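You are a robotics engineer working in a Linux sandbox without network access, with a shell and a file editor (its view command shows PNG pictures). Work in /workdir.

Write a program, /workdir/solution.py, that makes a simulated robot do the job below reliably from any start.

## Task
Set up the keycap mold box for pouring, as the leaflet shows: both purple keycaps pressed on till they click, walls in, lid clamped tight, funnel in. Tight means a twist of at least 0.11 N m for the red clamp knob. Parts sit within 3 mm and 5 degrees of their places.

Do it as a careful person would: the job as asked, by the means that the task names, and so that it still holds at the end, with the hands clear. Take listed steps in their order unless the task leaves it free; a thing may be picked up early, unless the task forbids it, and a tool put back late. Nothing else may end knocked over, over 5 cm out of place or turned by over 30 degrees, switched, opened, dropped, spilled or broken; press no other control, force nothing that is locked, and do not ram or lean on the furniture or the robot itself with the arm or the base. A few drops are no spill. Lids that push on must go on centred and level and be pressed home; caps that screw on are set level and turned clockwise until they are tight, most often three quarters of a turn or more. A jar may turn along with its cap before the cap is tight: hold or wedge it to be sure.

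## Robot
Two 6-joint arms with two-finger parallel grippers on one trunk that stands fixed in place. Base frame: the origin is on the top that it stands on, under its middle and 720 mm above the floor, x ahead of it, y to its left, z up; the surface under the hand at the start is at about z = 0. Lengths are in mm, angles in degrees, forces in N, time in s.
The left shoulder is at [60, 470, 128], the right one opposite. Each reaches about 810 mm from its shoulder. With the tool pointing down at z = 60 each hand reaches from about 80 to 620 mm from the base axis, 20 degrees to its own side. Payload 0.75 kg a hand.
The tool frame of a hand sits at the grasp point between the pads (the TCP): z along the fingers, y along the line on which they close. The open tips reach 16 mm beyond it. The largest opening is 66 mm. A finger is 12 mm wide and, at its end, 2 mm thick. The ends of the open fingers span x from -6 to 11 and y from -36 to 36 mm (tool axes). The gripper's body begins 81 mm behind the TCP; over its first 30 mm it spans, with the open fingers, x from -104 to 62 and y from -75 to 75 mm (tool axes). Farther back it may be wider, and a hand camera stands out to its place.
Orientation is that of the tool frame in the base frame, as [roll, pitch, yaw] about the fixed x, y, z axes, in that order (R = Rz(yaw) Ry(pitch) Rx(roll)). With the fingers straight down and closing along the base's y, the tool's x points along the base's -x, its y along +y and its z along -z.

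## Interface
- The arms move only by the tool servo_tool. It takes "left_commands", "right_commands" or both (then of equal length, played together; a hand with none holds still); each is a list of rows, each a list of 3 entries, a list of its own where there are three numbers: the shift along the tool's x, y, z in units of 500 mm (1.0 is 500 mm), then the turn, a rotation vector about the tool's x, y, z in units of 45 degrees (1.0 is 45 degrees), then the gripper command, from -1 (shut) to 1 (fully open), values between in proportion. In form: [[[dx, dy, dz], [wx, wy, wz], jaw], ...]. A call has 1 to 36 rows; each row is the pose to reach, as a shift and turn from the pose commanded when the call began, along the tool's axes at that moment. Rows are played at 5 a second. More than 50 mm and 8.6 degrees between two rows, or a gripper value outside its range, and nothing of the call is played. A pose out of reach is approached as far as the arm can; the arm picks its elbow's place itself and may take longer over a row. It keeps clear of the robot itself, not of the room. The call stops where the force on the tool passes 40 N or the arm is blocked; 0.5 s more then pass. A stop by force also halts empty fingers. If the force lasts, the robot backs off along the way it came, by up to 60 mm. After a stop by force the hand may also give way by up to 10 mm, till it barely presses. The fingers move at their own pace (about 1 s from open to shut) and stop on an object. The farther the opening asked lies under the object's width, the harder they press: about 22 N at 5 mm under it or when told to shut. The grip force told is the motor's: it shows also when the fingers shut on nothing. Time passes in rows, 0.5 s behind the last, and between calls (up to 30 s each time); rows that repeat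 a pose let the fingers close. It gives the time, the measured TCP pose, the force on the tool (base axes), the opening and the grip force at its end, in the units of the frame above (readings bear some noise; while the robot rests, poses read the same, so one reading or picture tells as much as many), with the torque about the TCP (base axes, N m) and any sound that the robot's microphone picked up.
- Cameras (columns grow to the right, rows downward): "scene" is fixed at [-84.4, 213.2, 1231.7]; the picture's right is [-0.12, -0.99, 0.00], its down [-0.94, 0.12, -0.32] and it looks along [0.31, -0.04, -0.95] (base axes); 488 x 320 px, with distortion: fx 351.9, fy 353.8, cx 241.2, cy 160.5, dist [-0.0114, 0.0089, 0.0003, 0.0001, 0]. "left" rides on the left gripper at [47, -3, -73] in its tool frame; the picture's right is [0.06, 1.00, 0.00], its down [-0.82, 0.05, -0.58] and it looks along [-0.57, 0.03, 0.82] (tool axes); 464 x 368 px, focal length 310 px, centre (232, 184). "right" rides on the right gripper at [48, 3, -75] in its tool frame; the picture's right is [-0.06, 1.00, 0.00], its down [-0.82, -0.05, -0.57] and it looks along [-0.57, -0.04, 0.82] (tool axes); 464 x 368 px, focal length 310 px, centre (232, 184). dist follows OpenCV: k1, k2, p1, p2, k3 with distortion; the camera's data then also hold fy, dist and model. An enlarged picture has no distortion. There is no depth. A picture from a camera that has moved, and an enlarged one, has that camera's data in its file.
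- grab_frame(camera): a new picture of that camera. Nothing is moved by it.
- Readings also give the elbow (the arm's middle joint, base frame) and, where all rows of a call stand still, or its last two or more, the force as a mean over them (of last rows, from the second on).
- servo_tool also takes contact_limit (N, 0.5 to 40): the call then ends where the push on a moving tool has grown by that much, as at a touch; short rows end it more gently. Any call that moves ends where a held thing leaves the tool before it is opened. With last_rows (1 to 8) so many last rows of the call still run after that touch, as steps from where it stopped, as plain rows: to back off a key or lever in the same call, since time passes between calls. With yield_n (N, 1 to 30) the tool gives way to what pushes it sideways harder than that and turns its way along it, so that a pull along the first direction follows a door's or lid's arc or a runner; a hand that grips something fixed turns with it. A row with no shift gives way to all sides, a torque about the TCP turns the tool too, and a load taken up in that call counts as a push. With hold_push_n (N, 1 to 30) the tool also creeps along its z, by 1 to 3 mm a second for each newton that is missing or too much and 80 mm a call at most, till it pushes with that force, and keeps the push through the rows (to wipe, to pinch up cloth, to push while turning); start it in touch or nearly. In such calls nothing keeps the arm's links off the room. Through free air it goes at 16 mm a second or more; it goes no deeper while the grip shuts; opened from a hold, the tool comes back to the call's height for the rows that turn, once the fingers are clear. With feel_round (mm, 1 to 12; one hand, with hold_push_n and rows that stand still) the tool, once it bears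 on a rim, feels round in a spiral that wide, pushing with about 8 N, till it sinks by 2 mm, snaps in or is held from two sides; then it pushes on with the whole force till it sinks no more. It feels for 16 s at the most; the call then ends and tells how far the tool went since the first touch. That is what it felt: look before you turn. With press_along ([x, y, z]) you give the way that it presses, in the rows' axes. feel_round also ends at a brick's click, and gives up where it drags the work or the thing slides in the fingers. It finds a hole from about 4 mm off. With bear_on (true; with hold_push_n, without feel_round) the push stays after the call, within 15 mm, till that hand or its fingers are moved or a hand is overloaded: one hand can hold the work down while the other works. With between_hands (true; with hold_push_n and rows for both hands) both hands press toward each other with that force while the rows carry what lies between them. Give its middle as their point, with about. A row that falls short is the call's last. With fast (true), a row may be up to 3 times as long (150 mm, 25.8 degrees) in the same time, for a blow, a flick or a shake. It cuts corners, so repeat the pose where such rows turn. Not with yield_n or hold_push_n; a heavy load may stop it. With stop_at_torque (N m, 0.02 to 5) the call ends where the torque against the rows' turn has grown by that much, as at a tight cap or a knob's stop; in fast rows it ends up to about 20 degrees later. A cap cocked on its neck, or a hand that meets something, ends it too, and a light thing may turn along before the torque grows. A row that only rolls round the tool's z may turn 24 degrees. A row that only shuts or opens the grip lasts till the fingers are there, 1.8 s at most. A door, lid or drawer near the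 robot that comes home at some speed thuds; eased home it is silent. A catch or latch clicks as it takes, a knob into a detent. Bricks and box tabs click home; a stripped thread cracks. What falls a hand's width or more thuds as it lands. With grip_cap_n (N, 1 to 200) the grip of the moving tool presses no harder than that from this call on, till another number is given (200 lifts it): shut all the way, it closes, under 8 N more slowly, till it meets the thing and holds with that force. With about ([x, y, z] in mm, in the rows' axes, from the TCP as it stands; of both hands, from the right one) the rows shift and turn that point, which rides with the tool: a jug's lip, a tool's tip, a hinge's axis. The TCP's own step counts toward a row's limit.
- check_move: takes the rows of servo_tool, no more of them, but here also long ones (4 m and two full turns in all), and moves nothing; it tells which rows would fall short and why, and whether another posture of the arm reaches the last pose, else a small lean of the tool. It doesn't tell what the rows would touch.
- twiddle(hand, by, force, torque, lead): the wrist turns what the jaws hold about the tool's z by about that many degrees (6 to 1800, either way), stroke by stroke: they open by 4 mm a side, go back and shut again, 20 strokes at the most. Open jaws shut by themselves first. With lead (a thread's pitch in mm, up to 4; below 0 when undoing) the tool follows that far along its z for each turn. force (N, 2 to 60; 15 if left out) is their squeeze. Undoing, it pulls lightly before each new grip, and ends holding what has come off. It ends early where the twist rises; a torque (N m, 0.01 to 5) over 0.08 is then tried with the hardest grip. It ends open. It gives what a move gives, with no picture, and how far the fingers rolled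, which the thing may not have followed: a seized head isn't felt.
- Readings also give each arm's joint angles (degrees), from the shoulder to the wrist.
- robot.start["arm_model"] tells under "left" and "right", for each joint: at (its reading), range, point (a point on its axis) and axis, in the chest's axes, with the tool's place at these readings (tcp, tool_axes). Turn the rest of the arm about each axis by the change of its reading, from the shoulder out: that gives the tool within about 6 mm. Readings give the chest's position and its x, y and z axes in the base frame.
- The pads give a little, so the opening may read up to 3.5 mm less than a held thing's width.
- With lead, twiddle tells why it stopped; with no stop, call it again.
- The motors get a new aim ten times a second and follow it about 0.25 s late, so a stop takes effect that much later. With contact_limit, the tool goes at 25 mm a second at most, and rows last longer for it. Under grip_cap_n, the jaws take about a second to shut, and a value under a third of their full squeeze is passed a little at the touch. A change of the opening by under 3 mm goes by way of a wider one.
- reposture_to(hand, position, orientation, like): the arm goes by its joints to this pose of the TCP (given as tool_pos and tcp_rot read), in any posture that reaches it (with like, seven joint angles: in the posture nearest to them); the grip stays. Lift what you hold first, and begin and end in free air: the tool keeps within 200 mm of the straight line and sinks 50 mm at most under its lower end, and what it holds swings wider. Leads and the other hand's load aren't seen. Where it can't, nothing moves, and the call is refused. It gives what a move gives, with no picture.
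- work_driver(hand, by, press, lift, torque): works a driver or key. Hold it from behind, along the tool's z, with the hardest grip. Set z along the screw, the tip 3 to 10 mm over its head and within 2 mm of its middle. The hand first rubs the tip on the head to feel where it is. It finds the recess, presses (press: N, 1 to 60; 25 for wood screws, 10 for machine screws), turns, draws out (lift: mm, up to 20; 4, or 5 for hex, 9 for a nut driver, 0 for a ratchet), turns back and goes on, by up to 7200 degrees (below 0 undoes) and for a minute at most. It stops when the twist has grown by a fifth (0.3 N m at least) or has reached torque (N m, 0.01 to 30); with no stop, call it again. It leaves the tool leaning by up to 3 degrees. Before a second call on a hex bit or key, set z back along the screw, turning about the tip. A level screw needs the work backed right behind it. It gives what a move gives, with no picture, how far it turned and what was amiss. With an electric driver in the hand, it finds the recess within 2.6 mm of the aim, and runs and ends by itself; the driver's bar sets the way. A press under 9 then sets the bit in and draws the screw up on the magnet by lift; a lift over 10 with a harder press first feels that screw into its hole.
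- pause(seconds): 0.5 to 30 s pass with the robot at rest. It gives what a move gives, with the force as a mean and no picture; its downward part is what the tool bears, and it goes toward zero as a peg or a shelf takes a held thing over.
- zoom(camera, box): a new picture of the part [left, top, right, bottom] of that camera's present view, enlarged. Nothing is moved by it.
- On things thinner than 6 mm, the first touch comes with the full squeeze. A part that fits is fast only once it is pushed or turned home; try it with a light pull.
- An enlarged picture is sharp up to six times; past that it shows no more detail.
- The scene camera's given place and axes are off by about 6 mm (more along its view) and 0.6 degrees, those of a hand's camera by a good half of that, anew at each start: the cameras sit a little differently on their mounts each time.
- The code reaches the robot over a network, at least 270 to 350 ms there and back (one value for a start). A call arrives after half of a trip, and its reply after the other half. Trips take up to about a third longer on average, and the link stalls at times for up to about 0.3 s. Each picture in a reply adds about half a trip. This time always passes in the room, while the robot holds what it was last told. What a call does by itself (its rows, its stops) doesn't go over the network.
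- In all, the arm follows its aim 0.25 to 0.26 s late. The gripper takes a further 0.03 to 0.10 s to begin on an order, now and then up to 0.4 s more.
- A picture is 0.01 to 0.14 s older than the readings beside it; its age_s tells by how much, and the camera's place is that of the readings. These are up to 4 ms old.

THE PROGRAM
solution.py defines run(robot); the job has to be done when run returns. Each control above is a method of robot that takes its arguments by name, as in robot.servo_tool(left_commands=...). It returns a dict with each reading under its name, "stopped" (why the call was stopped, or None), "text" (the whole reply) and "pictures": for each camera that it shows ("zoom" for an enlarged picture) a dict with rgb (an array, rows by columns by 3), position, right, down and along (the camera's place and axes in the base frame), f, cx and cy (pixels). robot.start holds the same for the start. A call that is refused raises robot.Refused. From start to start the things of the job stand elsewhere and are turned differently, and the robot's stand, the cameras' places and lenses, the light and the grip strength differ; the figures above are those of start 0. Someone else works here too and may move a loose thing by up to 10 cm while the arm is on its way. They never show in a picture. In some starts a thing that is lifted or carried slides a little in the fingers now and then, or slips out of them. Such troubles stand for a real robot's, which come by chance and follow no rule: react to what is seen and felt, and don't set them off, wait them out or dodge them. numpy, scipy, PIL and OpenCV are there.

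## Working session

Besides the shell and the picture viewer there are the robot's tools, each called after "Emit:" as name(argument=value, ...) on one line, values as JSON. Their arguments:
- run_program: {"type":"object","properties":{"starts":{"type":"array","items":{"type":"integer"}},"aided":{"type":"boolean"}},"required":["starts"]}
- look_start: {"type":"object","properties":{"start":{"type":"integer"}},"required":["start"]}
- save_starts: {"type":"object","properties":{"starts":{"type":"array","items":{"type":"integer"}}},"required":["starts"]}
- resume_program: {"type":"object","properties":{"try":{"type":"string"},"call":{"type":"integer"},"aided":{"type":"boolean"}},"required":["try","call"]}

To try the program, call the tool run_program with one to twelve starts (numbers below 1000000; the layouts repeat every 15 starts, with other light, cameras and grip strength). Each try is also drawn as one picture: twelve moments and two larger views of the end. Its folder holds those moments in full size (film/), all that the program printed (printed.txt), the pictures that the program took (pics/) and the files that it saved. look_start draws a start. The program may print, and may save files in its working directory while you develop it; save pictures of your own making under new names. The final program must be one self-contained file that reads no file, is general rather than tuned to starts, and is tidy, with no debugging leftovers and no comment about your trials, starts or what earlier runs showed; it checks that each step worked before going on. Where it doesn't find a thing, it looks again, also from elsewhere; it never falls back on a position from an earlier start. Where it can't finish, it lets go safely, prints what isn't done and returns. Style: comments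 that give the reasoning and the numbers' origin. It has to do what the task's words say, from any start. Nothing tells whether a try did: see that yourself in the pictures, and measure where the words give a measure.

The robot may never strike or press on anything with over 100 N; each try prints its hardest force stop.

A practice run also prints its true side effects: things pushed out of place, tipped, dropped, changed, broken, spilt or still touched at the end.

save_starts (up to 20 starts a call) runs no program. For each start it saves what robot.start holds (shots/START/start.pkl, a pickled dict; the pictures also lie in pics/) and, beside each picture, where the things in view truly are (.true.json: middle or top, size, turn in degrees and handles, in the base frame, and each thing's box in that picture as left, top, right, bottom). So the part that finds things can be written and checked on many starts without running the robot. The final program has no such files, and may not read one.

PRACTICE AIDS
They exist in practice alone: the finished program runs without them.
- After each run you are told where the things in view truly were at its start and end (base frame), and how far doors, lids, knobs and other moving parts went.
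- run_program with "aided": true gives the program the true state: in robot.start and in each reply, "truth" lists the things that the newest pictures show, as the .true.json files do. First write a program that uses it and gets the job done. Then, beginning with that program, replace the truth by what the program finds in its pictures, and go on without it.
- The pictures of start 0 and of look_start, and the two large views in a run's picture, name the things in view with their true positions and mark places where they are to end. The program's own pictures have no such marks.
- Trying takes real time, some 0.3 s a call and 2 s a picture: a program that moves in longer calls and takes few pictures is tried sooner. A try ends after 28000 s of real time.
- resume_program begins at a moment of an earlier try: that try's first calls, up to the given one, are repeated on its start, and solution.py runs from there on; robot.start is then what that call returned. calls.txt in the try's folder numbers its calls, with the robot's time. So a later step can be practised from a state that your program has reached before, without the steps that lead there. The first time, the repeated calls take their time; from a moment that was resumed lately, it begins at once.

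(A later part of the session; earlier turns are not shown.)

```bash
cd /workdir/dev; cat p9_job.py
```

```text
# ======================================================================================
# The job
# ======================================================================================

# Where a part is aimed at in one try after another, along and across the fingers' gap. The slots
# and holes forgive about 1.2 mm, and a picture tells the first of these two ways less well.
AIMS = [(0, 0), (0, 0), (1.3, 0), (-1.3, 0), (0, 1), (0, -1), (2.8, 0), (-2.8, 0)]
TIGHT = 0.21        # N m as read: the 0.11 asked for, and up to 0.1 of the wrist's friction and noise
NEARLY_DOWN = 1850  # degrees of a knob, which then has 0.7 mm of its thread left


def blocked(arm):
    """Whether something holds the hand up. In free air it stays within 1.3 mm of its goal and reads up to 6 N."""
    return arm.pose[2, 3] - arm.goal[2, 3] > 2.3 and arm.push > 7


class Job(Planner):
    def __init__(self, robot):
        super().__init__(robot)
        self.lost = None        # where a part left the fingers that hasn't been seen since
        self.tried = []         # where parts were when the hands set out to take them
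        self.misses = 0         # how often the part in work has missed its place
        self.turned = [0, 0]    # how far each knob has been screwed on, in degrees

    # ---------------------------------------------------------------- taking a part

    def find(self, kind):
        """The handiest loose part of a kind. If none is known, look from ever more places."""
        def known():
            return [thing for thing in self.loose if thing.kind is kind]

        def bother(thing):
            failures = sum(norm(thing.middle - point) < 30 for point in self.tried)
            return norm(thing.middle - self.mold.middle) + 300 * failures + 1000 * (thing.score < 0.2)

        near = self.mold.middle
        if self.lost is not None:
            near, self.lost = self.lost * (1, 1, 0), None
            self.loose = [thing for thing in self.loose if thing.kind is not kind]
            self.notice(kind, self.overview())
            for picture in self.views(near, 1, 260):
                seen = self.notice(kind, picture)
                show(picture, [one.solid for one in seen], "where lost")
        if not known():
            self.notice(kind, self.overview())
        # At 290 mm a hand's camera sees 430 by 340 mm, so these views overlap by half.
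        grid = np.array(list(itertools.product((110, 280, 450), range(-250, 600, 165), [10])))
        for point in sorted(grid, key=lambda point: norm(point - near)):
            if not known():
                for picture in self.views(point, 1, 290):
                    seen = self.notice(kind, picture)
                    show(picture, [one.solid for one in seen], "sweep")
        if not known():
            raise Trouble(f"no {kind.name} is to be seen")
        thing = min(known(), key=bother)
        self.tried.append(thing.middle)
        return thing

    def notice_anew(self, thing, picture):
        """The part as a picture shows it, however it lies now, or None. Someone may have moved it."""
        self.loose.remove(thing)
        if thing.kind is LID:
            seen = [thing] * self.locate(thing, picture)
            self.loose += seen
        else:
            seen = self.notice(thing.kind, picture)
        show(picture, [one.solid for one in seen] + [self.board.solid], f"{thing.kind.name} {[round(one.score, 2) for one in seen]}")
        return min(seen, key=lambda one: norm(one.middle - thing.middle), default=None)

    def find_again(self, thing, picture):
        """Find a part anew in a hand's picture, and in an enlarged one if it doesn't plainly stand upright."""
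        board = self.board
        board.pose = flat(fit(board.shape, board.pose, picture, 8, (4, 4, 0.5, 0.1, 0.1, 0.6), others=[self.mold.solid]).pose)
        found = self.notice_anew(thing, picture)
        if found and (found.score < 0.7 or tilt(found.pose) > 8):
            picture = picture.arm.look_at(found.corners, 40)
            found = self.notice_anew(found, picture)
        if not found:
            self.mirages.append(thing)
            raise Trouble(f"the {thing.kind.name} isn't where it was")
        self.settle(found, picture, 3)
        if norm(found.middle - thing.middle) < 20:      # the earlier view, from another side, may have told more
            self.settle(thing, picture, 3)
            note("  earlier", thing.score, tilt(thing.pose), "new", found.score, tilt(found.pose))
            if thing.score > found.score + 0.03:
                found.pose, found.score = thing.pose, thing.score
        return found

    def get_over(self, thing, place):
        """Bring a hand over a part, planning anew with each look at it. Gives the part and the plan."""
        plan = self.plan(thing, place)
        if plan is None:        # a closer look may show that it lies otherwise
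            for picture in self.views(thing.middle, 3):
                thing = self.find_again(thing, picture)
                if plan := self.plan(thing, place, picture.arm):
                    break
        for _ in range(4):
            if plan is None:
                break
            arm, before = plan.arm, thing.middle
            self.use(arm)
            arm.jaw = OPEN
            self.travel(arm, drawn_back(plan.pick))
            thing = self.find_again(thing, arm.look())
            plan = self.plan(thing, place, arm)
            if plan and plan.arm is arm and norm(thing.middle - before) < 30:
                return thing, plan
        raise Trouble(f"no grasp takes the {thing.kind.name} to its place")

    def pick(self, thing, place):
        """Take a part up, in a grasp that brings it to its place or on its way there. Gives the arm."""
        thing, plan = self.get_over(thing, place)
        kind, arm, grasp = thing.kind, plan.arm, plan.grasp
        arm.jaw = plan.opening
        self.travel(arm, drawn_back(plan.pick))
        arm.move(plan.pick @ shift(z=-32))
        arm.set_jaw(plan.opening)
        picture = arm.look_at(thing.corners, 30)
        self.settle(thing, picture, 4)
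        show(picture, [thing.solid], f"close {thing.score:.2f}")
        if thing.score < 0.75:
            thing = self.find_again(thing, picture)
        T = min((thing.pose @ twin @ grasp.pose for twin in kind.twins), key=lambda T: apart(T, plan.pick)[1])
        note("pick", kind.name, arm.side, round(plan.cost, 1), "score", thing.score, "lean", 180 - tilt(T), "tilt", tilt(thing.pose), "height", self.height(thing), d6(T, plan.pick))
        truth(thing, arm)
        distance, turned = apart(T, plan.pick)
        if thing.score < 0.45 or distance > 10 or turned > 18:
            raise Trouble(f"the {kind.name} doesn't lie as it seemed")
        for deeper in (0, 2.5):
            arm.approach(T @ shift(z=deeper), -32 * T[:3, 2], stay=True)
            note("  at", d6(arm.pose, T))
            arm.set_jaw(0)
            note("  grip", arm.opening, arm.reply[arm.side + "_grip_force"], d6(arm.pose, T))
            # A keycap narrows upward, so under 15.6 mm the fingers hold it so high up that it slips out easily.
            if deeper or kind is not KEYCAP or not 11 < arm.opening < 15.6:
                break
            arm.set_jaw(plan.opening)
        # The pads give, so the opening reads up to 3.5 mm less than the part's width.
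        if not -3.6 < arm.opening - grasp.width < 2:
            raise Trouble(f"the fingers didn't close on the {kind.name} as they should")
        self.loose.remove(thing)
        arm.grasp, arm.source = grasp, T @ inv(grasp.pose)
        held = inv(arm.pose) @ arm.source
        held[1, 3] = inv(grasp.pose)[1, 3]      # the fingers centre the part between them
        arm.load = Thing(kind.shape, held, kind)
        arm.move(shift(z=14) @ T, 5)
        arm.move(shift(z=60) @ T, 15)
        if not self.see_load(arm, arm.look_at(apply(arm.pose, arm.load.corners), 40), 0.5):
            self.put_aside(arm, place)
            raise Trouble(f"the {kind.name} wasn't in the fingers as it should be")
        self.tried.pop()
        self.failed.clear()
        return arm

    @staticmethod
    def check_grip(arm):
        if arm.opening < 2:     # the thinnest part is 5 mm
            raise Trouble(f"the {arm.load.kind.name} has slipped out of the fingers")

    def see_load(self, arm, picture, doubt=0.2, caught=False):
        """Find how far the part has slid in the fingers. Tells whether it is seen there.

        It slides straight down, or up when it is pressed, and sags if it is held off its middle. A wall
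        that was `caught` at one end may have turned either way. A picture tells depth and turns
        poorly, so the rest of the pose counts as known to `doubt` mm and degrees.
        """
        def slid(by, sag):
            start = shift(z=by) @ pads @ turn(EY, sag) @ inv(pads) @ held
            return fit(load.shape, start, view, 3, (doubt, doubt, 1, doubt, doubt + (caught or sag != 0), 2 * doubt), load.kind.paint)

        self.check_grip(arm)
        load, plumb = arm.load, swing(arm.pose[:3, 2], -EZ) @ arm.pose
        view, held = picture.seen_from(plumb), inv(plumb) @ arm.pose @ load.pose
        pads = inv(plumb) @ arm.pose @ shift(TIP_X, 0, TIP_Z - 5)
        lever = pads[0, 3] - apply(held, load.kind.middle)[0]
        best = slid(0, 0)
        note("  in hand", round(best.score, 2), best.count, d6(best.pose, held), "opening", arm.opening)
        if caught:
            turned = best_of(slid(by, sag) for by in (-3, 0) for sag in np.arange(-24.5, 25, 3.5))
            note("  turned?", round(turned.score, 2), turned.count, d6(turned.pose, held))
            if turned.score > best.score + 0.02:
                best = turned
        elif best.score < 0.9:
            sags = np.sign(lever) * np.arange(0, 11, 3.5) if abs(lever) > 5.5 else [0]
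            moved = best_of(slid(by, sag) for by in (-3, 0, 2.5, 5, 8, 11) for sag in sags)
            note("  slid?", round(moved.score, 2), moved.count, d6(moved.pose, held))
            if moved.score > max(best.score + 0.06, 0.5):
                best = moved
        show(picture, [(load.shape, plumb @ best.pose)], f"held {best.score:.2f}")
        truth(load, arm, self.mold, inv(arm.pose) @ plumb @ best.pose)
        if best.score > 0.45:
            load.pose = inv(arm.pose) @ plumb @ best.pose
        return best.score > 0.45

    # ---------------------------------------------------------------- letting go of it

    def let_go(self, arm, spare=RELEASE):
        """Ease the press, open the fingers a little and draw them back."""
        arm.go_on(shift(z=-0.5) @ arm.pose, step=4)
        arm.load = None
        arm.set_jaw(min(arm.grasp.width + spare, OPEN))
        self.withdraw(arm)

    @staticmethod
    def withdraw(arm):
        T = arm.pose
        arm.move(T @ shift(z=-15), 5)
        arm.move(drawn_back(T), 15)

    def set_down(self, arm, T):
        """Lower the held part till it touches, which should be near the tool pose T, and let go of it."""
        wall = arm.load.kind in WALLS
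        arm.approach(shift(z=12) @ T, 18 * EZ)
        # A wall that is held by its edges would tip in the fingers under a press, and it stands only within 4 degrees.
        for height in range(6, -1 if wall and arm.grasp.width > 5 else -9, -2):
            arm.go_on(shift(z=height) @ T)
            # A part that has turned in the fingers touches early, and is pressed level.
            if blocked(arm) and (height < 0 or arm.push > 14):
                break
        self.check_grip(arm)
        self.loose.append(Thing(arm.load.shape, arm.pose @ arm.load.pose, arm.load.kind))
        note("  set down at", height)
        truth(self.loose[-1], arm)
        self.let_go(arm, 16 if wall else RELEASE)
        truth(self.loose[-1], arm)

    def put_aside(self, arm, place):
        """Set the held part down on a free spot, so that it can be taken anew."""
        self.rise(arm)
        station = self.station_for(arm, place)
        note("station", station[:3, 3], tilt(station), station is arm.source)
        self.travel(arm, above(station @ inv(arm.load.pose), apply(station, arm.load.shape.corners)[:, 2].min()))
        self.see_load(arm, arm.look())
        self.set_down(arm, station @ inv(arm.load.pose))

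    # ---------------------------------------------------------------- putting it in

    def see_both(self, arm):
        """Find the held part and the mold in one picture, so that the arm's errors drop out.

        Tells whether the part sits in the fingers as it should.
        """
        picture = arm.look()
        sits = self.see_load(arm, picture)
        before = self.mold.pose
        if not self.locate(self.mold, picture, [(arm.load.shape, arm.pose @ arm.load.pose)]):
            self.rise(arm)
            self.seek_mold()
            raise Trouble("the mold wasn't where it had been")
        if apart(self.mold.pose, before)[0] > 20:
            raise Trouble("the mold has been moved")
        return sits

    def tool_at(self, arm, place, height):
        """The tool's pose that holds the part this far above a place."""
        return self.mold.pose @ shift(z=height) @ place @ inv(arm.load.pose)

    def miss(self, arm, place):
        """How far the held part is beside a place, at the worst end of its foot, and how far above it."""
        kind = arm.load.kind
        foot = kind.shape.corners[kind.shape.corners[:, 2] < 1] * (not kind.round)
        off = apply(inv(self.mold.pose) @ arm.pose @ arm.load.pose, foot) - apply(place, foot)
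        return np.linalg.norm(off[:, :2], axis=1).max(), off[:, 2].mean()

    def line_up(self, arm, place):
        """Bring the held part just above where it goes in. Tells whether it still sits in the fingers as it should."""
        kind = arm.load.kind
        T = above(self.tool_at(arm, place, 0), self.mold.pose[2, 3] + place[2, 3])
        if kind is LID:     # it hides the mold, so the look is taken from beside it
            T = max((shift(z=up) @ T @ shift(y=y) for y in (85, -85) for up in (20, 0)),
                    key=lambda P: min(arm.room(P), self.clearance(P, OPEN, load=arm.load), 8))
        self.travel(arm, T)
        if not self.see_both(arm):
            return False
        for _ in range(3):
            arm.approach(self.tool_at(arm, place, kind.entry + 4), 18 * self.mold.pose[:3, 2])
            if not (self.see_load(arm, arm.look()) if kind is LID else self.see_both(arm)):
                return False
            note("  lined up", np.array(self.miss(arm, place)))
            if self.miss(arm, place)[0] < 0.9 and tilt(inv(self.mold.pose) @ arm.pose @ arm.load.pose) < 2:
                break
        return True

    def press(self, arm, place, height, circle=0.0):
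        """Lower the held part to a height, after circling there if asked. Tells whether something holds it up."""
        around = [apply(turn(EZ, a), circle * EX) for a in range(0, 720, 45) if circle]
< truncated lines 287-291 >
..., blocked(arm), np.array(self.miss(arm, place)), arm.reply[arm.side + "_wrist_force"])
        if circle or blocked(arm): truth(arm.load, arm, self.mold)
        self.check_grip(arm)
        return blocked(arm)

    def push_home(self, arm, place):
        """Lower the held part into its place. Tells whether it got there."""
        kind = arm.load.kind
        if kind is KEYCAP:      # it clicks at 12 to 20 N
            arm.clicked = False
            for height in range(-3, -25, -3):
                self.press(arm, place, height)
                if arm.clicked or arm.push > 24:
                    break
            return arm.clicked
        height = kind.entry
        while height > kind.seat - 9:
            # Short steps where it may catch, and at the end, where a stiff posture adds 7 N with each mm.
            height -= 5 if kind.seat + 7 < height < kind.entry - 10 else 2
            if not self.press(arm, place, height):
                continue
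            if self.miss(arm, place)[1] < kind.seat + 1.5:
                if arm.push > 12:
                    break
            # Circling frees what is caught, but the long wall would only turn in the fingers till it is half in.
            elif kind is LONG_WALL and height > 12 or self.press(arm, place, height, circle=2.5):
                break
        # The heights are known to about 1.5 mm, so a part that stops 2.6 mm high is caught on something.
        return self.miss(arm, place)[1] < kind.seat + 2.6

    def insert(self, arm, place):
        """Put the held part into its place and let go of it. Tells whether that could be done in this grasp."""
        kind = arm.load.kind
        # A lid that catches at one end turns in the fingers, which a picture hardly shows.
        for _ in range(2 if kind is LID else 4):
            twin = self.place_options(arm, kind, arm.load.pose, arm.grasp.width, self.mold.pose @ place, lenient=1.5)[1]
            if twin is None or not arm.grasp.direct:
                break
            aim = place @ twin @ shift(*AIMS[self.misses % len(AIMS)])
            if not self.line_up(arm, aim):
                break
            if self.push_home(arm, aim):
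                self.let_go(arm)
                return True
            self.misses += 1
            arm.move(self.tool_at(arm, aim, kind.entry + 15), 5)
            if not self.see_load(arm, arm.look(), 0.4 if kind in WALLS else 0.7, caught=kind in WALLS):
                break
        return False

    def height_in_place(self, kind, place, picture):
        """How far above its place a picture shows a part, or None if it doesn't show it there."""
        expected = shift(z=kind.seat / 2) @ place
        if not self.locate(self.mold, picture, [(kind.shape, self.mold.pose @ expected)]):
            return None
        in_front = [] if kind is KNOB else [(self.mold.shape, np.eye(4))]
        part = fit(kind.shape, expected, picture.seen_from(self.mold.pose), 4, (0.5, 0.5, 4, 1, 1, 1), kind.paint, in_front)
        note("  in place", round(part.score, 2), part.count, d6(part.pose, place))
        show(picture, [(kind.shape, self.mold.pose @ part.pose)], "after")
        off = difference(part.pose, place)
        return off[2] if part.score > 0.5 and norm(off[:2]) < 2.5 and tilt(part.pose) < 4 else None

    def seen_below(self, height, kind, place, arm=None):
        """Whether a part is seen in its place and lower than a height, by an arm that is there or from other sides."""
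        if arm is not None:
            arm.set_jaw(OPEN)
        for picture in itertools.chain([arm.look()] if arm else [], self.views(apply(self.mold.pose, place[:3, 3]), 2)):
            seen = self.height_in_place(kind, place, picture)
            if seen is not None and seen < height:
                return True
        return False

    def bring(self, kind, place):
        """Bring a part into its place, from wherever it is now. It may have to be set down on the way."""
        for _ in range(5):
            arm = next((arm for arm in self.arms if arm.load is not None), None)
            if arm is None:
                # What slipped out over the mold may have fallen into place; a keycap has to click, though.
                near = self.lost is not None and norm(self.lost - self.mold.middle) < 150
                if near and kind is not KEYCAP and self.seen_below(kind.seat + 2.5, kind, place):
                    self.lost = None
                    return
                arm = self.pick(self.find(kind), place)
            self.use(arm)
            if not self.insert(arm, place):
                self.put_aside(arm, place)
                continue
            self.lost = self.mold.middle
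            if not self.seen_below(kind.seat + 2.5, kind, place, arm):
                break
            self.lost = None
            return
        raise Trouble(f"the {kind.name} doesn't get into its place")

    # ---------------------------------------------------------------- screwing the knobs down

    def over_knob(self, knob):
        """The tool's pose, with its axis on the stud, in which the fingertips reach 7 mm down a knob's side."""
        height = max(THREAD - self.turned[knob] / 360, 0)
        return self.mold.pose @ KNOB.places[knob] @ shift(z=height + KNOB_HEIGHT - 7 + TIP_Z) @ turn(EY, 180)

    def look_at_knob(self, knob):
        """Bring a hand over a knob and look at it. Gives the arm and the rolls of the wrist that it may take."""
        T = self.over_knob(knob)
        arm, rolls = max(((arm, self.roll_range(arm, T)) for arm in self.arms),
                         key=lambda choice: len(choice[1]) + min(choice[0].room(T), 10) - apart(choice[0].pose, T)[0] / 40)
        if not rolls:
            raise Trouble("there is no room for a hand at the knob")
        # The camera looks along the tool's -x, and should have the rest of the mold in view.
        view = max((arm.rolled(T, roll) for roll in rolls), key=lambda P: P[:3, 0] @ (T[:3, 3] - self.mold.middle))
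        self.use(arm)
        arm.jaw = OPEN
        self.travel(arm, drawn_back(view))
        height = self.height_in_place(KNOB, KNOB.places[knob], arm.look())
        note("  knob", knob, arm.side, rolls[0], rolls[-1], height, self.turned)
        if height is None or apart(T, self.over_knob(knob))[0] > 20:
            self.seek_mold()
            raise Trouble("the knob wasn't where it had been")
        if height > max(THREAD - self.turned[knob] / 360, 0) + 3:      # it has not followed the fingers
            self.turned[knob] = 360 * max(THREAD - height, 0)
        return arm, rolls

    def carry_mold(self, knob, way):
        """Move the mold about this way, by a knob that is on its thread. It is lifted over the board's edge."""
        def gap(step):
            T = shift(z=BOARD_TOP + 2) @ flat(step @ self.mold.pose)
            return min(3, *(min(other.shape.distance(apply(inv(other.pose) @ T, self.mold.shape.corners)),
                                self.mold.shape.distance(apply(inv(T), other.corners))) for other in self.things(self.mold)))

        arm, rolls = self.look_at_knob(knob)
        step = max((shift(*apply(turn(EZ, aside), way)) for aside in (0, 20, -20, 40, -40)), key=gap)
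        note("  carrying the mold", step[:3, 3], gap(step))
        self.grip_knob(arm, knob, np.clip(arm.joints[5], rolls[0], rolls[-1]), 0)
        for T in [shift(z=10) @ arm.pose, shift(z=10) @ step @ arm.pose, step @ arm.pose]:
            arm.move(T, 3)
            truth(Thing(KNOB.shape, shift(z=TIP_Z + 7) @ turn(EY, 180), KNOB), arm, self.mold)
        self.mold.pose = step @ self.mold.pose
        self.release_knob(arm, 0)
        self.withdraw(arm)

    def get_over_knob(self, knob):
        """Get ready to turn a knob. Less than 105 mm from the mast's axis the hand can hardly turn, so the mold is moved."""
        outward = self.over_knob(knob)[:3, 3] * (1, 1, 0)
        if norm(outward) < 105 and self.turned[1 - knob] > 720:
            self.carry_mold(1 - knob, (118 - norm(outward)) * unit(outward))
        arm, rolls = self.look_at_knob(knob)
        if len(rolls) < 8:
            raise Trouble("there is no room to turn the knob")
        return arm, rolls

    def grip_knob(self, arm, knob, roll, depth):
        """Grip a knob with the wrist rolled back, and bear down on it so that the mold doesn't turn along."""
        arm.jaw = KNOB_OPENING
        arm.roll(arm.joints[5] - roll, 23)
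        T = arm.rolled(self.over_knob(knob), roll)
        if apart(arm.pose, T)[0] > 2:
            arm.approach(T, 22 * EZ, stay=True)
        arm.set_jaw(0)
        note("  gripped", arm.opening, d6(arm.pose, T))
        if abs(arm.opening - 24.5) > 3:
            raise Trouble("the fingers didn't close on the knob as they should")
        arm.goal = arm.pose
        if depth:
            arm.go_on(shift(z=-depth) @ arm.goal)

    @staticmethod
    def release_knob(arm, depth):
        if depth:
            arm.go_on(shift(z=depth) @ arm.goal)
        arm.set_jaw(KNOB_OPENING)

    def spin(self, knob, limit):
        """Turn a knob on by up to three turns, to `limit` degrees in all at the most. Tells whether it resisted."""
        arm, rolls = self.get_over_knob(knob)
        free = True
        for _ in range(min(6, int(np.ceil(950 / (rolls[-1] - rolls[0]))))):
            stroke = min(rolls[-1] - rolls[0], limit - self.turned[knob])
            if not free or stroke < 10:
                break
            # A push is needed only to catch the thread, and when the knob is about to get tight.
            depth = 0 if 0 < self.turned[knob] < NEARLY_DOWN - 10 else 3
            self.grip_knob(arm, knob, rolls[-1], depth)
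            start = arm.joints[5]
            # Near the end the stroke stops at less, as a tight knob may take the mold along with under 0.12 N m.
            free = arm.roll(stroke, 10 if depth else 12, stop_at_torque=0.08 if depth and self.turned[knob] else 0.12)
            self.turned[knob] += start - arm.joints[5]
            note("  stroke", start - arm.joints[5], free, arm.twist, arm.opening, arm.push)
            truth(Thing(KNOB.shape, shift(z=TIP_Z + 7) @ turn(EY, 180), KNOB), arm, self.mold)
            self.release_knob(arm, depth * free)
        self.withdraw(arm)
        return not free

    def wrench(self, knob):
        """Turn a knob on in steps of 2 degrees, till two readings show that it is tight. Tells whether they did."""
        arm, rolls = self.get_over_knob(knob)
        self.grip_knob(arm, knob, np.clip(arm.joints[5], rolls[0] + 35, rolls[-1]), 4)
        start, readings = arm.joints[5], 0
        for _ in range(16):
            if readings < 2:
                arm.roll(2, 2)
                readings += arm.twist > TIGHT
                note("  fine", arm.twist, arm.aim[5] - arm.joints[5], arm.push)
        self.turned[knob] += start - arm.joints[5]
        truth(Thing(KNOB.shape, shift(z=TIP_Z + 7) @ turn(EY, 180), KNOB), arm, self.mold)
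        self.release_knob(arm, 4)
        self.withdraw(arm)
        return readings == 2

    def run_down(self, knob):
        """Screw a knob on till it is just above the lid."""
        for _ in range(14):
            if self.turned[knob] > NEARLY_DOWN - 10 or (self.spin(knob, NEARLY_DOWN) and self.wrench(knob)):
                return
        raise Trouble("the knob doesn't go down its thread")

    def tighten(self, knob, resists):
        """Screw a knob down till it is tight, and see that it is on the lid then."""
        for _ in range(8):
            if (resists or self.spin(knob, np.inf)) and self.wrench(knob):
                if not self.seen_below(2.5, KNOB, KNOB.places[knob]):
                    raise Trouble("the knob is stiff, but not down on the lid")
                return
            resists = False
        raise Trouble("the knob doesn't get tight")

    def clamp(self):
        """Tighten the knobs in turn, so that the lid stays level. The second may ease the first, which is tried again."""
        near, far = sorted((0, 1), key=lambda knob: norm(self.over_knob(knob)[:2, 3]))
        for knob in (far, near):
            self.persist(3, self.run_down, knob)
        for knob, resists in ((far, False), (near, False), (far, True)):
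            self.persist(3, self.tighten, knob, resists)

    # ---------------------------------------------------------------- going on when a step fails

    def rise(self, arm):
        """Bring a hand, with what it holds, up to where it is clear of everything."""
        if arm.load is not None:
            low = apply(arm.pose, arm.load.corners)[:, 2].min()
            if low < CLEAR_HEIGHT - 10:
                arm.move(above(arm.pose, low), 8)
        elif arm.pose[2, 3] < CLEAR_HEIGHT + TIP_Z - 5:
            self.withdraw(arm)

    def recover(self):
        """Find out whether a part is still held, free an empty hand and raise both."""
        for arm in self.arms:
            if arm.load is not None:
                arm.set_jaw(0)
                if arm.opening < 2:
                    self.lost, arm.load = arm.pose[:3, 3], None
            else:
                self.failed.append(arm.pose)
            if arm.load is None and arm.jaw == 0:
                arm.set_jaw(min(arm.opening + RELEASE, OPEN))
            self.rise(arm)

    def persist(self, tries, step, *arguments):
        """Try a step till it works."""
        for attempt in range(tries):
            self.ways = None
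            try:
                if attempt:
                    self.recover()
                return step(*arguments)
            except (Trouble, self.robot.Refused) as error:
                reason = str(error)
                note("TROUBLE", reason)
                print("!", reason[:90], end="; ")
                dump(self)
        raise Trouble(reason)

    def install(self, kind, place):
        note("=====", kind.name)
        self.misses = 0
        self.persist(8, self.bring, kind, place)
        self.mold.shape.add(knob_room() if kind is KNOB else kind.shape, place)
        self.fitted.append((kind, place))

    def leave(self):
        """Set down what is still held, and draw both arms back."""
        self.recover()
        for arm in self.arms:
            if arm.load is not None:
                self.put_aside(arm, arm.load.kind.places[0])
            self.park(arm)


def work(robot):
    job = Job(robot)
    steps = [(f"{kind.name} in place", functools.partial(job.install, kind, place))
             for kind in KINDS for place in kind.places]
    steps.insert(-1, ("knobs tight", job.clamp))
    try:
        job.persist(3, job.get_ready)
        while steps:
            steps[0][1]()
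            del steps[0]
        print("The mold box is ready for pouring.")
    except Trouble as trouble:
        print(f"Stopped, as {trouble}. Not done:", ", ".join(name for name, _ in steps))
    try:
        job.persist(3, job.leave)
    except Trouble as trouble:
        print(f"The arms are not drawn back, as {trouble}.")
```

```bash
cd /workdir/dev; cat p8_job.py p4a_kinds.py rec.py
```

```text
# ======================================================================================
# Planning how a part gets to its place
# ======================================================================================

Plan = collections.namedtuple("Plan", "cost arm grasp pick opening")
RELEASE = 6.0       # how much wider than a part the fingers open to let go of it
KNOB_OPENING = 43.0     # 9 mm a side, as the mold may shift by 5 mm when a knob is let go
# Ways to get the fingers round a part, for ever tighter spots: the room on each side of the part, how far
# the fingertips may stop short by coming to rest on something, their least gap to others, and the cost.
SQUEEZES = [(7.5, 1, 1.2, 0), (4.5, 1, 1.2, 1.5), (2.8, 1, 1.2, 4), (2.8, 0, -0.5, 8), (3.5, 3.8, 0, 10)]


def above(T, low):
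    """T raised so far that `low`, the height of its load's lowest point, clears everything."""
    return shift(z=max(CLEAR_HEIGHT - low, 25)) @ T


def drawn_back(T):
    """The tool drawn back along its fingers till their tips clear everything."""
    return T @ shift(z=-np.clip((CLEAR_HEIGHT + TIP_Z - T[2, 3]) / max(-T[2, 2], 0.6), 50, 110))


def strain(arm, poses, least=0):
    """What it costs an arm to take these poses: nothing with joints to spare, no end out of reach."""
    room = np.inf
    for T in poses:
        room = min(room, arm.room(T))
        if room < least:
            return np.inf
    return max(12 - room, 0) / 6 + abs(arm.solve(poses[0])[5]) / 300


def points_down(T):
    """Whether the fingers are at most 56 degrees from straight down, with the jaws about level."""
    return T[2, 2] < -0.56 and abs(T[2, 1]) < 0.55


class Planner(Bench):
    def __init__(self, robot):
        super().__init__(robot)
        self.failed = []        # the poses of empty hands at which taking a part went wrong
        self.ways = None        # the detours of the part in work; they take minutes to find

    def setbacks(self, T):
        """How often it went wrong at this spot with the camera on this side. Something may hide the part from there."""
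        return sum(T[:3, 0] @ F[:3, 0] > 0.3 and norm(apply(inv(F), T[:3, 3])[:2]) < 30 for F in self.failed)

    def pick_options(self, arm, thing, grasp, without):
        """The cheapest way for an arm to take a thing in one grasp: cost, tool pose, opening."""
        options = []
        for T in filter(points_down, (thing.pose @ twin @ grasp.pose for twin in thing.kind.twins)):
            cost = strain(arm, [T, drawn_back(T), shift(z=60) @ T]) + abs(T[2, 1]) * 6
            if cost < np.inf:
                options.append((cost + np.abs(arm.solve(T) - arm.joints)[3:].max() / 200 + 6 * self.setbacks(T), T))
        best = np.inf, None, None
        sunk = np.clip(-self.height(thing), 0, 5) if options else 0
        options.sort(key=lambda option: option[0])
        for (cost, T), (spare, give, gap, price) in itertools.product(options, SQUEEZES):
            cost, opening, P = cost + price, min(grasp.width + 2 * spare, OPEN), shift(z=sunk + give) @ T
            if cost < best[0] and all(self.clearance(P @ shift(z=-back), opening, without) > gap for back in (0, 8, 30, 80)):
                cost += max(6 - self.clearance(shift(z=4) @ P, opening, without), 0) / 2
                if cost < best[0]:
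                    best = cost, T, opening
        return best

    def place_options(self, arm, kind, held, width, target, without=None, lenient=0.0):
        """The cheapest way to bring a held part (its pose in the tool's frame) to a target: cost, twin.

        A part is never held just as planned, so once it is held the margins are cut by `lenient` mm.
        """
        best = np.inf, None
        opening, low = min(width + RELEASE, OPEN), apply(target, kind.shape.corners)[:, 2].min()
        for twin in kind.twins:
            T = target @ twin @ inv(held)
            path = [T, above(T, low), shift(z=kind.entry + 25) @ T, drawn_back(T)]
            cost = strain(arm, path, -5 if lenient else 0) + abs(T[2, 1]) * 6 if points_down(T) else np.inf
            if (cost < best[0] and self.clearance(T, width, without) > 1.2 - lenient
                    and all(self.clearance(P, opening, without) > -0.5 - lenient for P in path)):
                cost += max(4 - self.clearance(shift(z=3) @ T, opening, without), 0) / 2
                if cost < best[0]:
                    best = cost, twin
        return best

    def stations(self, thing):
        """Poses in which a part may be set down: on free spots near it, near the mold and between the arms."""
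        kind = thing.kind
        # The spots lie on the board and on the table in front of it and behind it.
        points = apply(self.board.pose, list(itertools.product(range(-260, 261, 20), range(-180, 181, 20), [0])))
        points = points[points[:, 0] > 110]
        inside = self.inside_board(points)
        points[:, 2] = BOARD_TOP * (inside > 0)
        gaps = [other.shape.gaps(apply(inv(other.pose), points + 9 * EZ))
                for other in self.things(thing) if other is not self.board]
        on_racks = self.board.shape.gaps(apply(inv(self.board.pose), points + 9 * EZ)) < 1
        gaps.append(np.linalg.norm(points[:, None] - points[on_racks], axis=2).min(1, initial=200) + 10)
        room = np.min(gaps + [np.abs(inside) + 25], axis=0) - kind.radius
        free = points[room > min(35, room.max() - 10)]
        spots = [free[np.linalg.norm(free - near, axis=1).argmin()] for near in (thing.middle, self.mold.middle, (280, 0, 0))]
        for arm in self.arms:       # each arm needs one within easy reach, even if it is tight
            if np.linalg.norm(spots - arm.chain.shoulder, axis=1).min() > 560:
                spots.append(points[np.argmax(room - 1000 * (np.linalg.norm(points - arm.chain.shoulder, axis=1) > 560))])
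        # The hand tilts through only 90 degrees near the table, but a part that is let go aslant falls the rest of the way.
        rests = kind.rests + [Rest(turn(EX, degrees), 360) for degrees in {KEYCAP: [24], KNOB: [30, 106]}.get(kind, [])]
        return [Thing(kind.shape, kind.resting(attitude, spot), kind)
                for spot in np.unique(spots, axis=0) for rest in rests for attitude in kind.attitudes(rest, 30)]

    def holds(self, kind):
        return list(itertools.product(self.arms, sorted(kind.grasps, key=lambda grasp: grasp.cost)))

    def finishing_cost(self, arm, grasp, thing, place):
        if not grasp.direct:
            return np.inf
        return self.place_options(arm, thing.kind, inv(grasp.pose), grasp.width, self.mold.pose @ place, thing)[0]

    def detours(self, thing, place):
        """Ways by stations, worked out back from the place.

        Gives the stations, what it costs to go on from each, and what it costs to go on from each hold.
        """
        if self.ways is None:
            stations, holds = self.stations(thing), self.holds(thing.kind)
            links = np.array([[self.pick_options(arm, station, grasp, thing)[0] + grasp.cost for arm, grasp in holds]
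                              for station in stations])
            onward = np.array([self.finishing_cost(arm, grasp, thing, place) for arm, grasp in holds])
            for _ in range(4):
                leaving = (links + onward).min(1) + 10
                onward = np.minimum(onward, (links + leaving[:, None]).min(0))
            self.ways = stations, leaving, onward
        return self.ways

    def plan(self, thing, place, present=None):
        """How to take a part so that it gets to its place at the least cost, or None. A change of arms costs extra."""
        holds = self.holds(thing.kind)

        def cheapest(onward):
            best = Plan(np.inf, None, None, None, None)
            for index, (arm, grasp) in enumerate(holds):
                cost = grasp.cost + 2.5 * (present not in (None, arm))
                if cost < best.cost and (cost := cost + onward(index)) < best.cost:
                    taking, T, opening = self.pick_options(arm, thing, grasp, thing)
                    if cost + taking < best.cost:
                        best = Plan(cost + taking, arm, grasp, T, opening)
            return best if best.arm else None

        return (cheapest(lambda index: self.finishing_cost(*holds[index], thing, place))
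                or cheapest(self.detours(thing, place)[2].__getitem__))

    def station_for(self, arm, place):
        """Where to set down the held part so that it gets on best; failing that, where it was taken."""
        load, best = arm.load, (np.inf, arm.source)
        stations, leaving, _ = self.detours(Thing(load.shape, arm.pose @ load.pose, load.kind), place)
        for cost, station in sorted(zip(np.minimum(leaving, 100), stations), key=lambda way: way[0]):
            if cost < best[0]:
                putting, twin = self.place_options(arm, load.kind, load.pose, arm.grasp.width, station.pose, lenient=3)
                if cost + putting < best[0]:
                    best = cost + putting, station.pose @ twin
        return best[1]

    def roll_range(self, arm, T):
        """The widest range of the wrist's roll, in steps of 5 degrees, that keeps the hand at a knob clear."""
        def clear(roll):
            P = arm.rolled(T, roll)
            return all(arm.room(Q) > 0 and self.clearance(Q, KNOB_OPENING, self.mold) > 4 for Q in (P, drawn_back(P)))

        runs = [list(rolls) for free, rolls in itertools.groupby(range(-160, 161, 5), clear) if free]
        return max(runs, key=len, default=[])
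# ======================================================================================
# The kinds of parts: how each looks, may lie and may be held, and where it goes
# ======================================================================================

Rest = collections.namedtuple("Rest", "attitude period")            # a way to lie; it repeats every `period` of yaw
Grasp = collections.namedtuple("Grasp", "pose width cost direct")   # the tool's pose in the part's frame


def grasps(point, width, bites, leans, closing=EY, approach=-EZ, direct=True, price=0.0):
    """Grasps whose fingertips end a bite beyond a point. A lean below zero lowers the camera's side.

    Only direct ones are fit for putting the part in; the others serve to set a fallen part upright.
    """
    found = []
    for lean, bite in itertools.product(leans, bites):
        along = apply(turn(closing, lean), approach)
        tool = pose(np.c_[np.cross(closing, along), closing, along], point) @ shift(-TIP_X, 0, bite - TIP_Z)
        cost = price + ((abs(lean) / 15) ** 1.5 if direct else 3) + 0.6 * (bites[0] - bite)
        found.append(Grasp(tool, width, cost, direct))
    return found


def edge_grasps(width, closing):
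    """Grasps of a wall that lies flat. The lowest corner of a fingertip, 4.9 mm from its middle, all but touches the table."""
    return [grasp for lean in np.radians((-54, -46, 0, 36)) for grasp in
            grasps((0, 0, WALL_HEIGHT / 2), width, [(2.2 - 4.9 * abs(np.sin(lean))) / np.cos(lean)], [np.degrees(lean)],
                   closing, -EY, direct=False)]


def round_turns(count):
    return [turn(EZ, 360 * k / count) for k in range(count)]


class Kind:
    """`twins` are the turns that leave a part the same. `entry` is how far above its place it first
    meets what it goes into, and `seat` how far above its place pressing alone brings it."""

    def __init__(self, name, shape, paint, twins, rests, holds, places, entry, seat=0.0):
        self.name, self.shape, self.paint, self.grasps = name, shape, paint, holds
        self.places, self.entry, self.seat = places, entry, seat
        self.rests = [Rest(*rest) for rest in rests]
        self.twins, self.round = twins, len(twins) > 4
        corners = shape.corners
        self.middle = (corners.min(0) + corners.max(0)) / 2
        self.radius = np.linalg.norm(corners - self.middle, axis=1).max()

    def attitudes(self, rest, step):
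        return [turn(EZ, yaw) @ rest.attitude for yaw in range(0, rest.period, step)]

    def levelled(self, T):
        """The resting attitude that is nearest to a pose."""
        if self.round:
            attitudes = [turn(EZ, heading(T[:3, 2]) + 90) @ rest.attitude for rest in self.rests]
            return min(attitudes, key=lambda attitude: angle(attitude[:3, 2], T[:3, 2]))
        ups = [T[:3, :3] @ (rest.attitude @ twin)[2, :3] for rest in self.rests for twin in self.twins]
        return swing(max(ups, key=lambda up: up[2]), EZ) @ pose(T[:3, :3])

    def resting(self, attitude, point):
        """The pose of a part that rests at the height of a point, with its middle over it."""
        lowest = apply(attitude, self.shape.corners)[:, 2].min() - self.shape.corners[:, 2].min()
        return shift(*(point - np.r_[apply(attitude, self.middle)[:2], lowest])) @ attitude


UPRIGHT = np.eye(4)
LEANS = (-36, -24, -12, 0, 12, 24, 36)
STEEP = (-84, -66, -48, 48, 66, 84)
LID_LEVEL = PLATE_TOP + WALL_HEIGHT
LID_TOP = LID_LEVEL + LID_THICKNESS
SLOT_DEPTH = POST_TOP - PLATE_TOP
WALL_TWINS = round_turns(2) + [shift(z=WALL_HEIGHT) @ turn(axis, 180) for axis in (EX, EY)]
WALL_RESTS = [(UPRIGHT, 180), (turn(EX, 90), 180), (turn(EY, 90), 180)]
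# A fallen wall is taken by its top and foot and stood on one end, then taken by its faces and stood upright.
WALL_RAISING = edge_grasps(WALL_HEIGHT, EZ) + grasps((0, 0, WALL_HEIGHT / 2), 5, (0,), (-48, 42), direct=False)


# The angles of the rests are those at which two points of the shape touch the table. Parts may slide
# in the fingers, so each is gripped as far down as the things round it allow.
KEYCAP = Kind("keycap", keycap_shape(), Paint(272, 18, 0.22), round_turns(4),
              [(UPRIGHT, 90), (turn(EX, 98.8), 360), (turn(EX, 131), 360)],
              grasps((0, 0, 5), 16.5, (4.3, 2.5, 1), LEANS)
              + [grasp for x in (4, -4) for grasp in grasps((x, 0, 5), 16.5, (4.3, 2.5, 1), LEANS[1:-1], price=2.5)]
              + grasps((0, 0, 5), 16.5, (2.5, 0), (-126, -105, *STEEP, 105, 126), direct=False),
              [shift(x, 0, 18.5) for x in (STEM_X, -STEM_X)], 4)
# The long wall is held 8 mm off its middle, so that the hand's camera sees both its ends.
LONG_WALL = Kind("long wall", wall_shape(81), Paint(163, 16, 0.22), WALL_TWINS, WALL_RESTS,
                 grasps((-8, 0, 25), 5, (9, 6, 3), LEANS) + WALL_RAISING,
                 [shift(0, y, PLATE_TOP) for y in (24, -24)], SLOT_DEPTH)
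SHORT_WALL = Kind("short wall", wall_shape(41), Paint(22, 5.5, 0.58), WALL_TWINS, WALL_RESTS,
                  grasps((0, 0, 25), 5, (3, 1), LEANS) + WALL_RAISING + edge_grasps(41, EX),
                  [shift(x, 0, PLATE_TOP) @ turn(EZ, 90) for x in (44, -44)], SLOT_DEPTH)
LID = Kind("lid", lid_shape(), None, round_turns(2), [(UPRIGHT, 180)],
           grasps((0, 0, 3), 56.4, (7, 4.5, 2), LEANS),
           [shift(z=LID_LEVEL)], STUD_TOP - LID_LEVEL)
KNOB = Kind("knob", knob_shape(), Paint(2, 7, 0.38), round_turns(24), [(UPRIGHT, 1), (turn(EX, 90), 360), (turn(EX, 180), 1)],
            grasps((0, 0, 7), 25.5, (4, 2), LEANS)
            + grasps((0, 0, 8), 25.5, (3,), (-150, -120, *STEEP, 105, 138, 180), direct=False),
            [shift(x, 0, LID_TOP) for x in (STUD_X, -STUD_X)], STUD_TOP - LID_TOP, seat=THREAD)
FUNNEL = Kind("funnel", funnel_shape(), Paint(44, 7, 0.52), round_turns(24), [(UPRIGHT, 1), (turn(EX, 63), 360)],
              grasps((0, 0, 36.5), 42, (4,), (-48, *LEANS, 48)) + grasps((0, 0, 36.5), 42, (4,), STEEP, direct=False),
              [shift(z=LID_TOP - 11)], 11)
WALLS = (LONG_WALL, SHORT_WALL)
KINDS = [KEYCAP, LONG_WALL, SHORT_WALL, LID, KNOB, FUNNEL]      # in the leaflet's order


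import pickle, time, os
LOG = []
class Rec:
    """development recorder"""
    def __init__(s, robot): s._r = robot; s.start = robot.start; s.Refused = robot.Refused; s.truth = {}; s.note(robot.start); s.n = 0
    def note(s, r):
        for a in (r.get('truth') or []): s.truth[(a['name'], a.get('id', tuple(np.round(a['centre'], -1))))] = a
    def __getattr__(s, name):
        f = getattr(s._r, name)
        def call(**kw):
            r = f(**kw); s.n += 1; s.last = r
            LOG.append(dict(n=s.n, call=name, kw={k: v for k, v in kw.items() if 'commands' not in k}, r={k: v for k, v in r.items() if k != 'pictures'}))
            return r
        return call
def keep(name, obj): pickle.dump(obj, open(name + '.pkl', 'wb'))
def pic_data(p): return dict(rgb=p.rgb, f=p.f, cx=p.centre[0] + .5, cy=p.centre[1] + .5, position=p.eye, right=p.camera[:3, 0], down=p.camera[:3, 1], along=p.camera[:3, 2])
np.set_printoptions(precision=2, suppress=True, linewidth=200)
def tool_at(x, y, z, yaw=0, lean=0): return shift(x, y, z) @ turn(EZ, yaw) @ turn(EY, 180 + lean)
def d6(A, B): return difference(A, B) * [1, 1, 1, 57.3, 57.3, 57.3]
NOTES = []
ROBOT = []
def note(*a):
    with open('notes.txt', 'a') as f: print(ROBOT[0].n if ROBOT else '', *[round(float(x), 2) if isinstance(x, float) else x for x in a], file=f)
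SHOWN = []
def show(picture, items, text=''):
    k = len(SHOWN); SHOWN.append(1); im = cv2.resize(picture.rgb, None, fx=1.5, fy=1.5, interpolation=cv2.INTER_CUBIC)
    for j, (shape, T) in enumerate(items):
        pl, px, ac, to, rim, _ = visible_edges(shape, T, picture, [it for i, it in enumerate(items) if i != j])
        for p in px[::2]: cv2.circle(im, tuple(np.round(((p + 0.5) * 1.5 - 0.5) * 16).astype(int)), 13, [(0, 255, 0), (255, 255, 0), (255, 0, 255), (0, 255, 255)][j % 4], -1, cv2.LINE_AA, 4)
    cv2.putText(im, f'{k} {text}', (4, im.shape[0] - 8), 0, .6, (255, 255, 255), 2)
    cv2.imwrite(f'v{k:03d}.jpg', im[:, :, ::-1]); note(f'v{k:03d}', text)
    keep(f'v{k:03d}', dict(pic=pic_data(picture), items=[T for s, T in items], tool=picture.blockers[0][1] if picture.arm else None, opening=2 * abs(picture.blockers[0][0].edges[0, 1]) if picture.arm else None, text=text))

NAMES = {'keycap': 'keycap', 'long wall': 'long mold', 'short wall': 'short mold', 'lid': 'mold lid', 'knob': 'knob', 'funnel': 'funnel'}
def truth(thing, arm, mold=None, held=None):
    tr = ROBOT[0].last.get('truth')
    if not tr: return
    mid = thing.middle if mold is None else apply(arm.pose, thing.middle if held is None else apply(held, thing.kind.middle))
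    c = [a for a in tr if NAMES[thing.kind.name] in a['name']]
    if not c: return
    a = min(c, key=lambda a: norm(mid - a['centre'])); b = [b for b in tr if 'box base' in b['name']]
    if mold is None or not b: return note('    TRUE', a['centre'], a['yaw'], a['tilt'], 'est-true', mid - a['centre'])
    b = b[0]; rel = apply(turn(EZ, -b['yaw']), np.array(a['centre']) - b['centre']) + [0, 0, 33]
    note('    TRUE rel', rel, 'yaw', a['yaw'] - b['yaw'], 'tilt', a['tilt'], 'base', b['centre'], b['yaw'], b['tilt'], 'est rel', apply(inv(mold.pose), mid))
DUMPS = []
def dump(J):
    DUMPS.append(1)
    if J.mold is None: return
    keep(f'state{len(DUMPS)}', dict(arms=[dict(offsets=a.offsets, mount=a.mount, joints=a.joints) for a in J.arms], leaflet=J.leaflet.pose, board=J.board.pose, mold=J.mold.pose,
        loose=[(t.kind.name, t.pose, t.score) for t in J.loose], fitted=[(k.name, p) for k, p in J.fitted]))
def run(robot):
    robot = Rec(robot); ROBOT.append(robot)
    try: work(robot)
    finally: keep('log', LOG)
```

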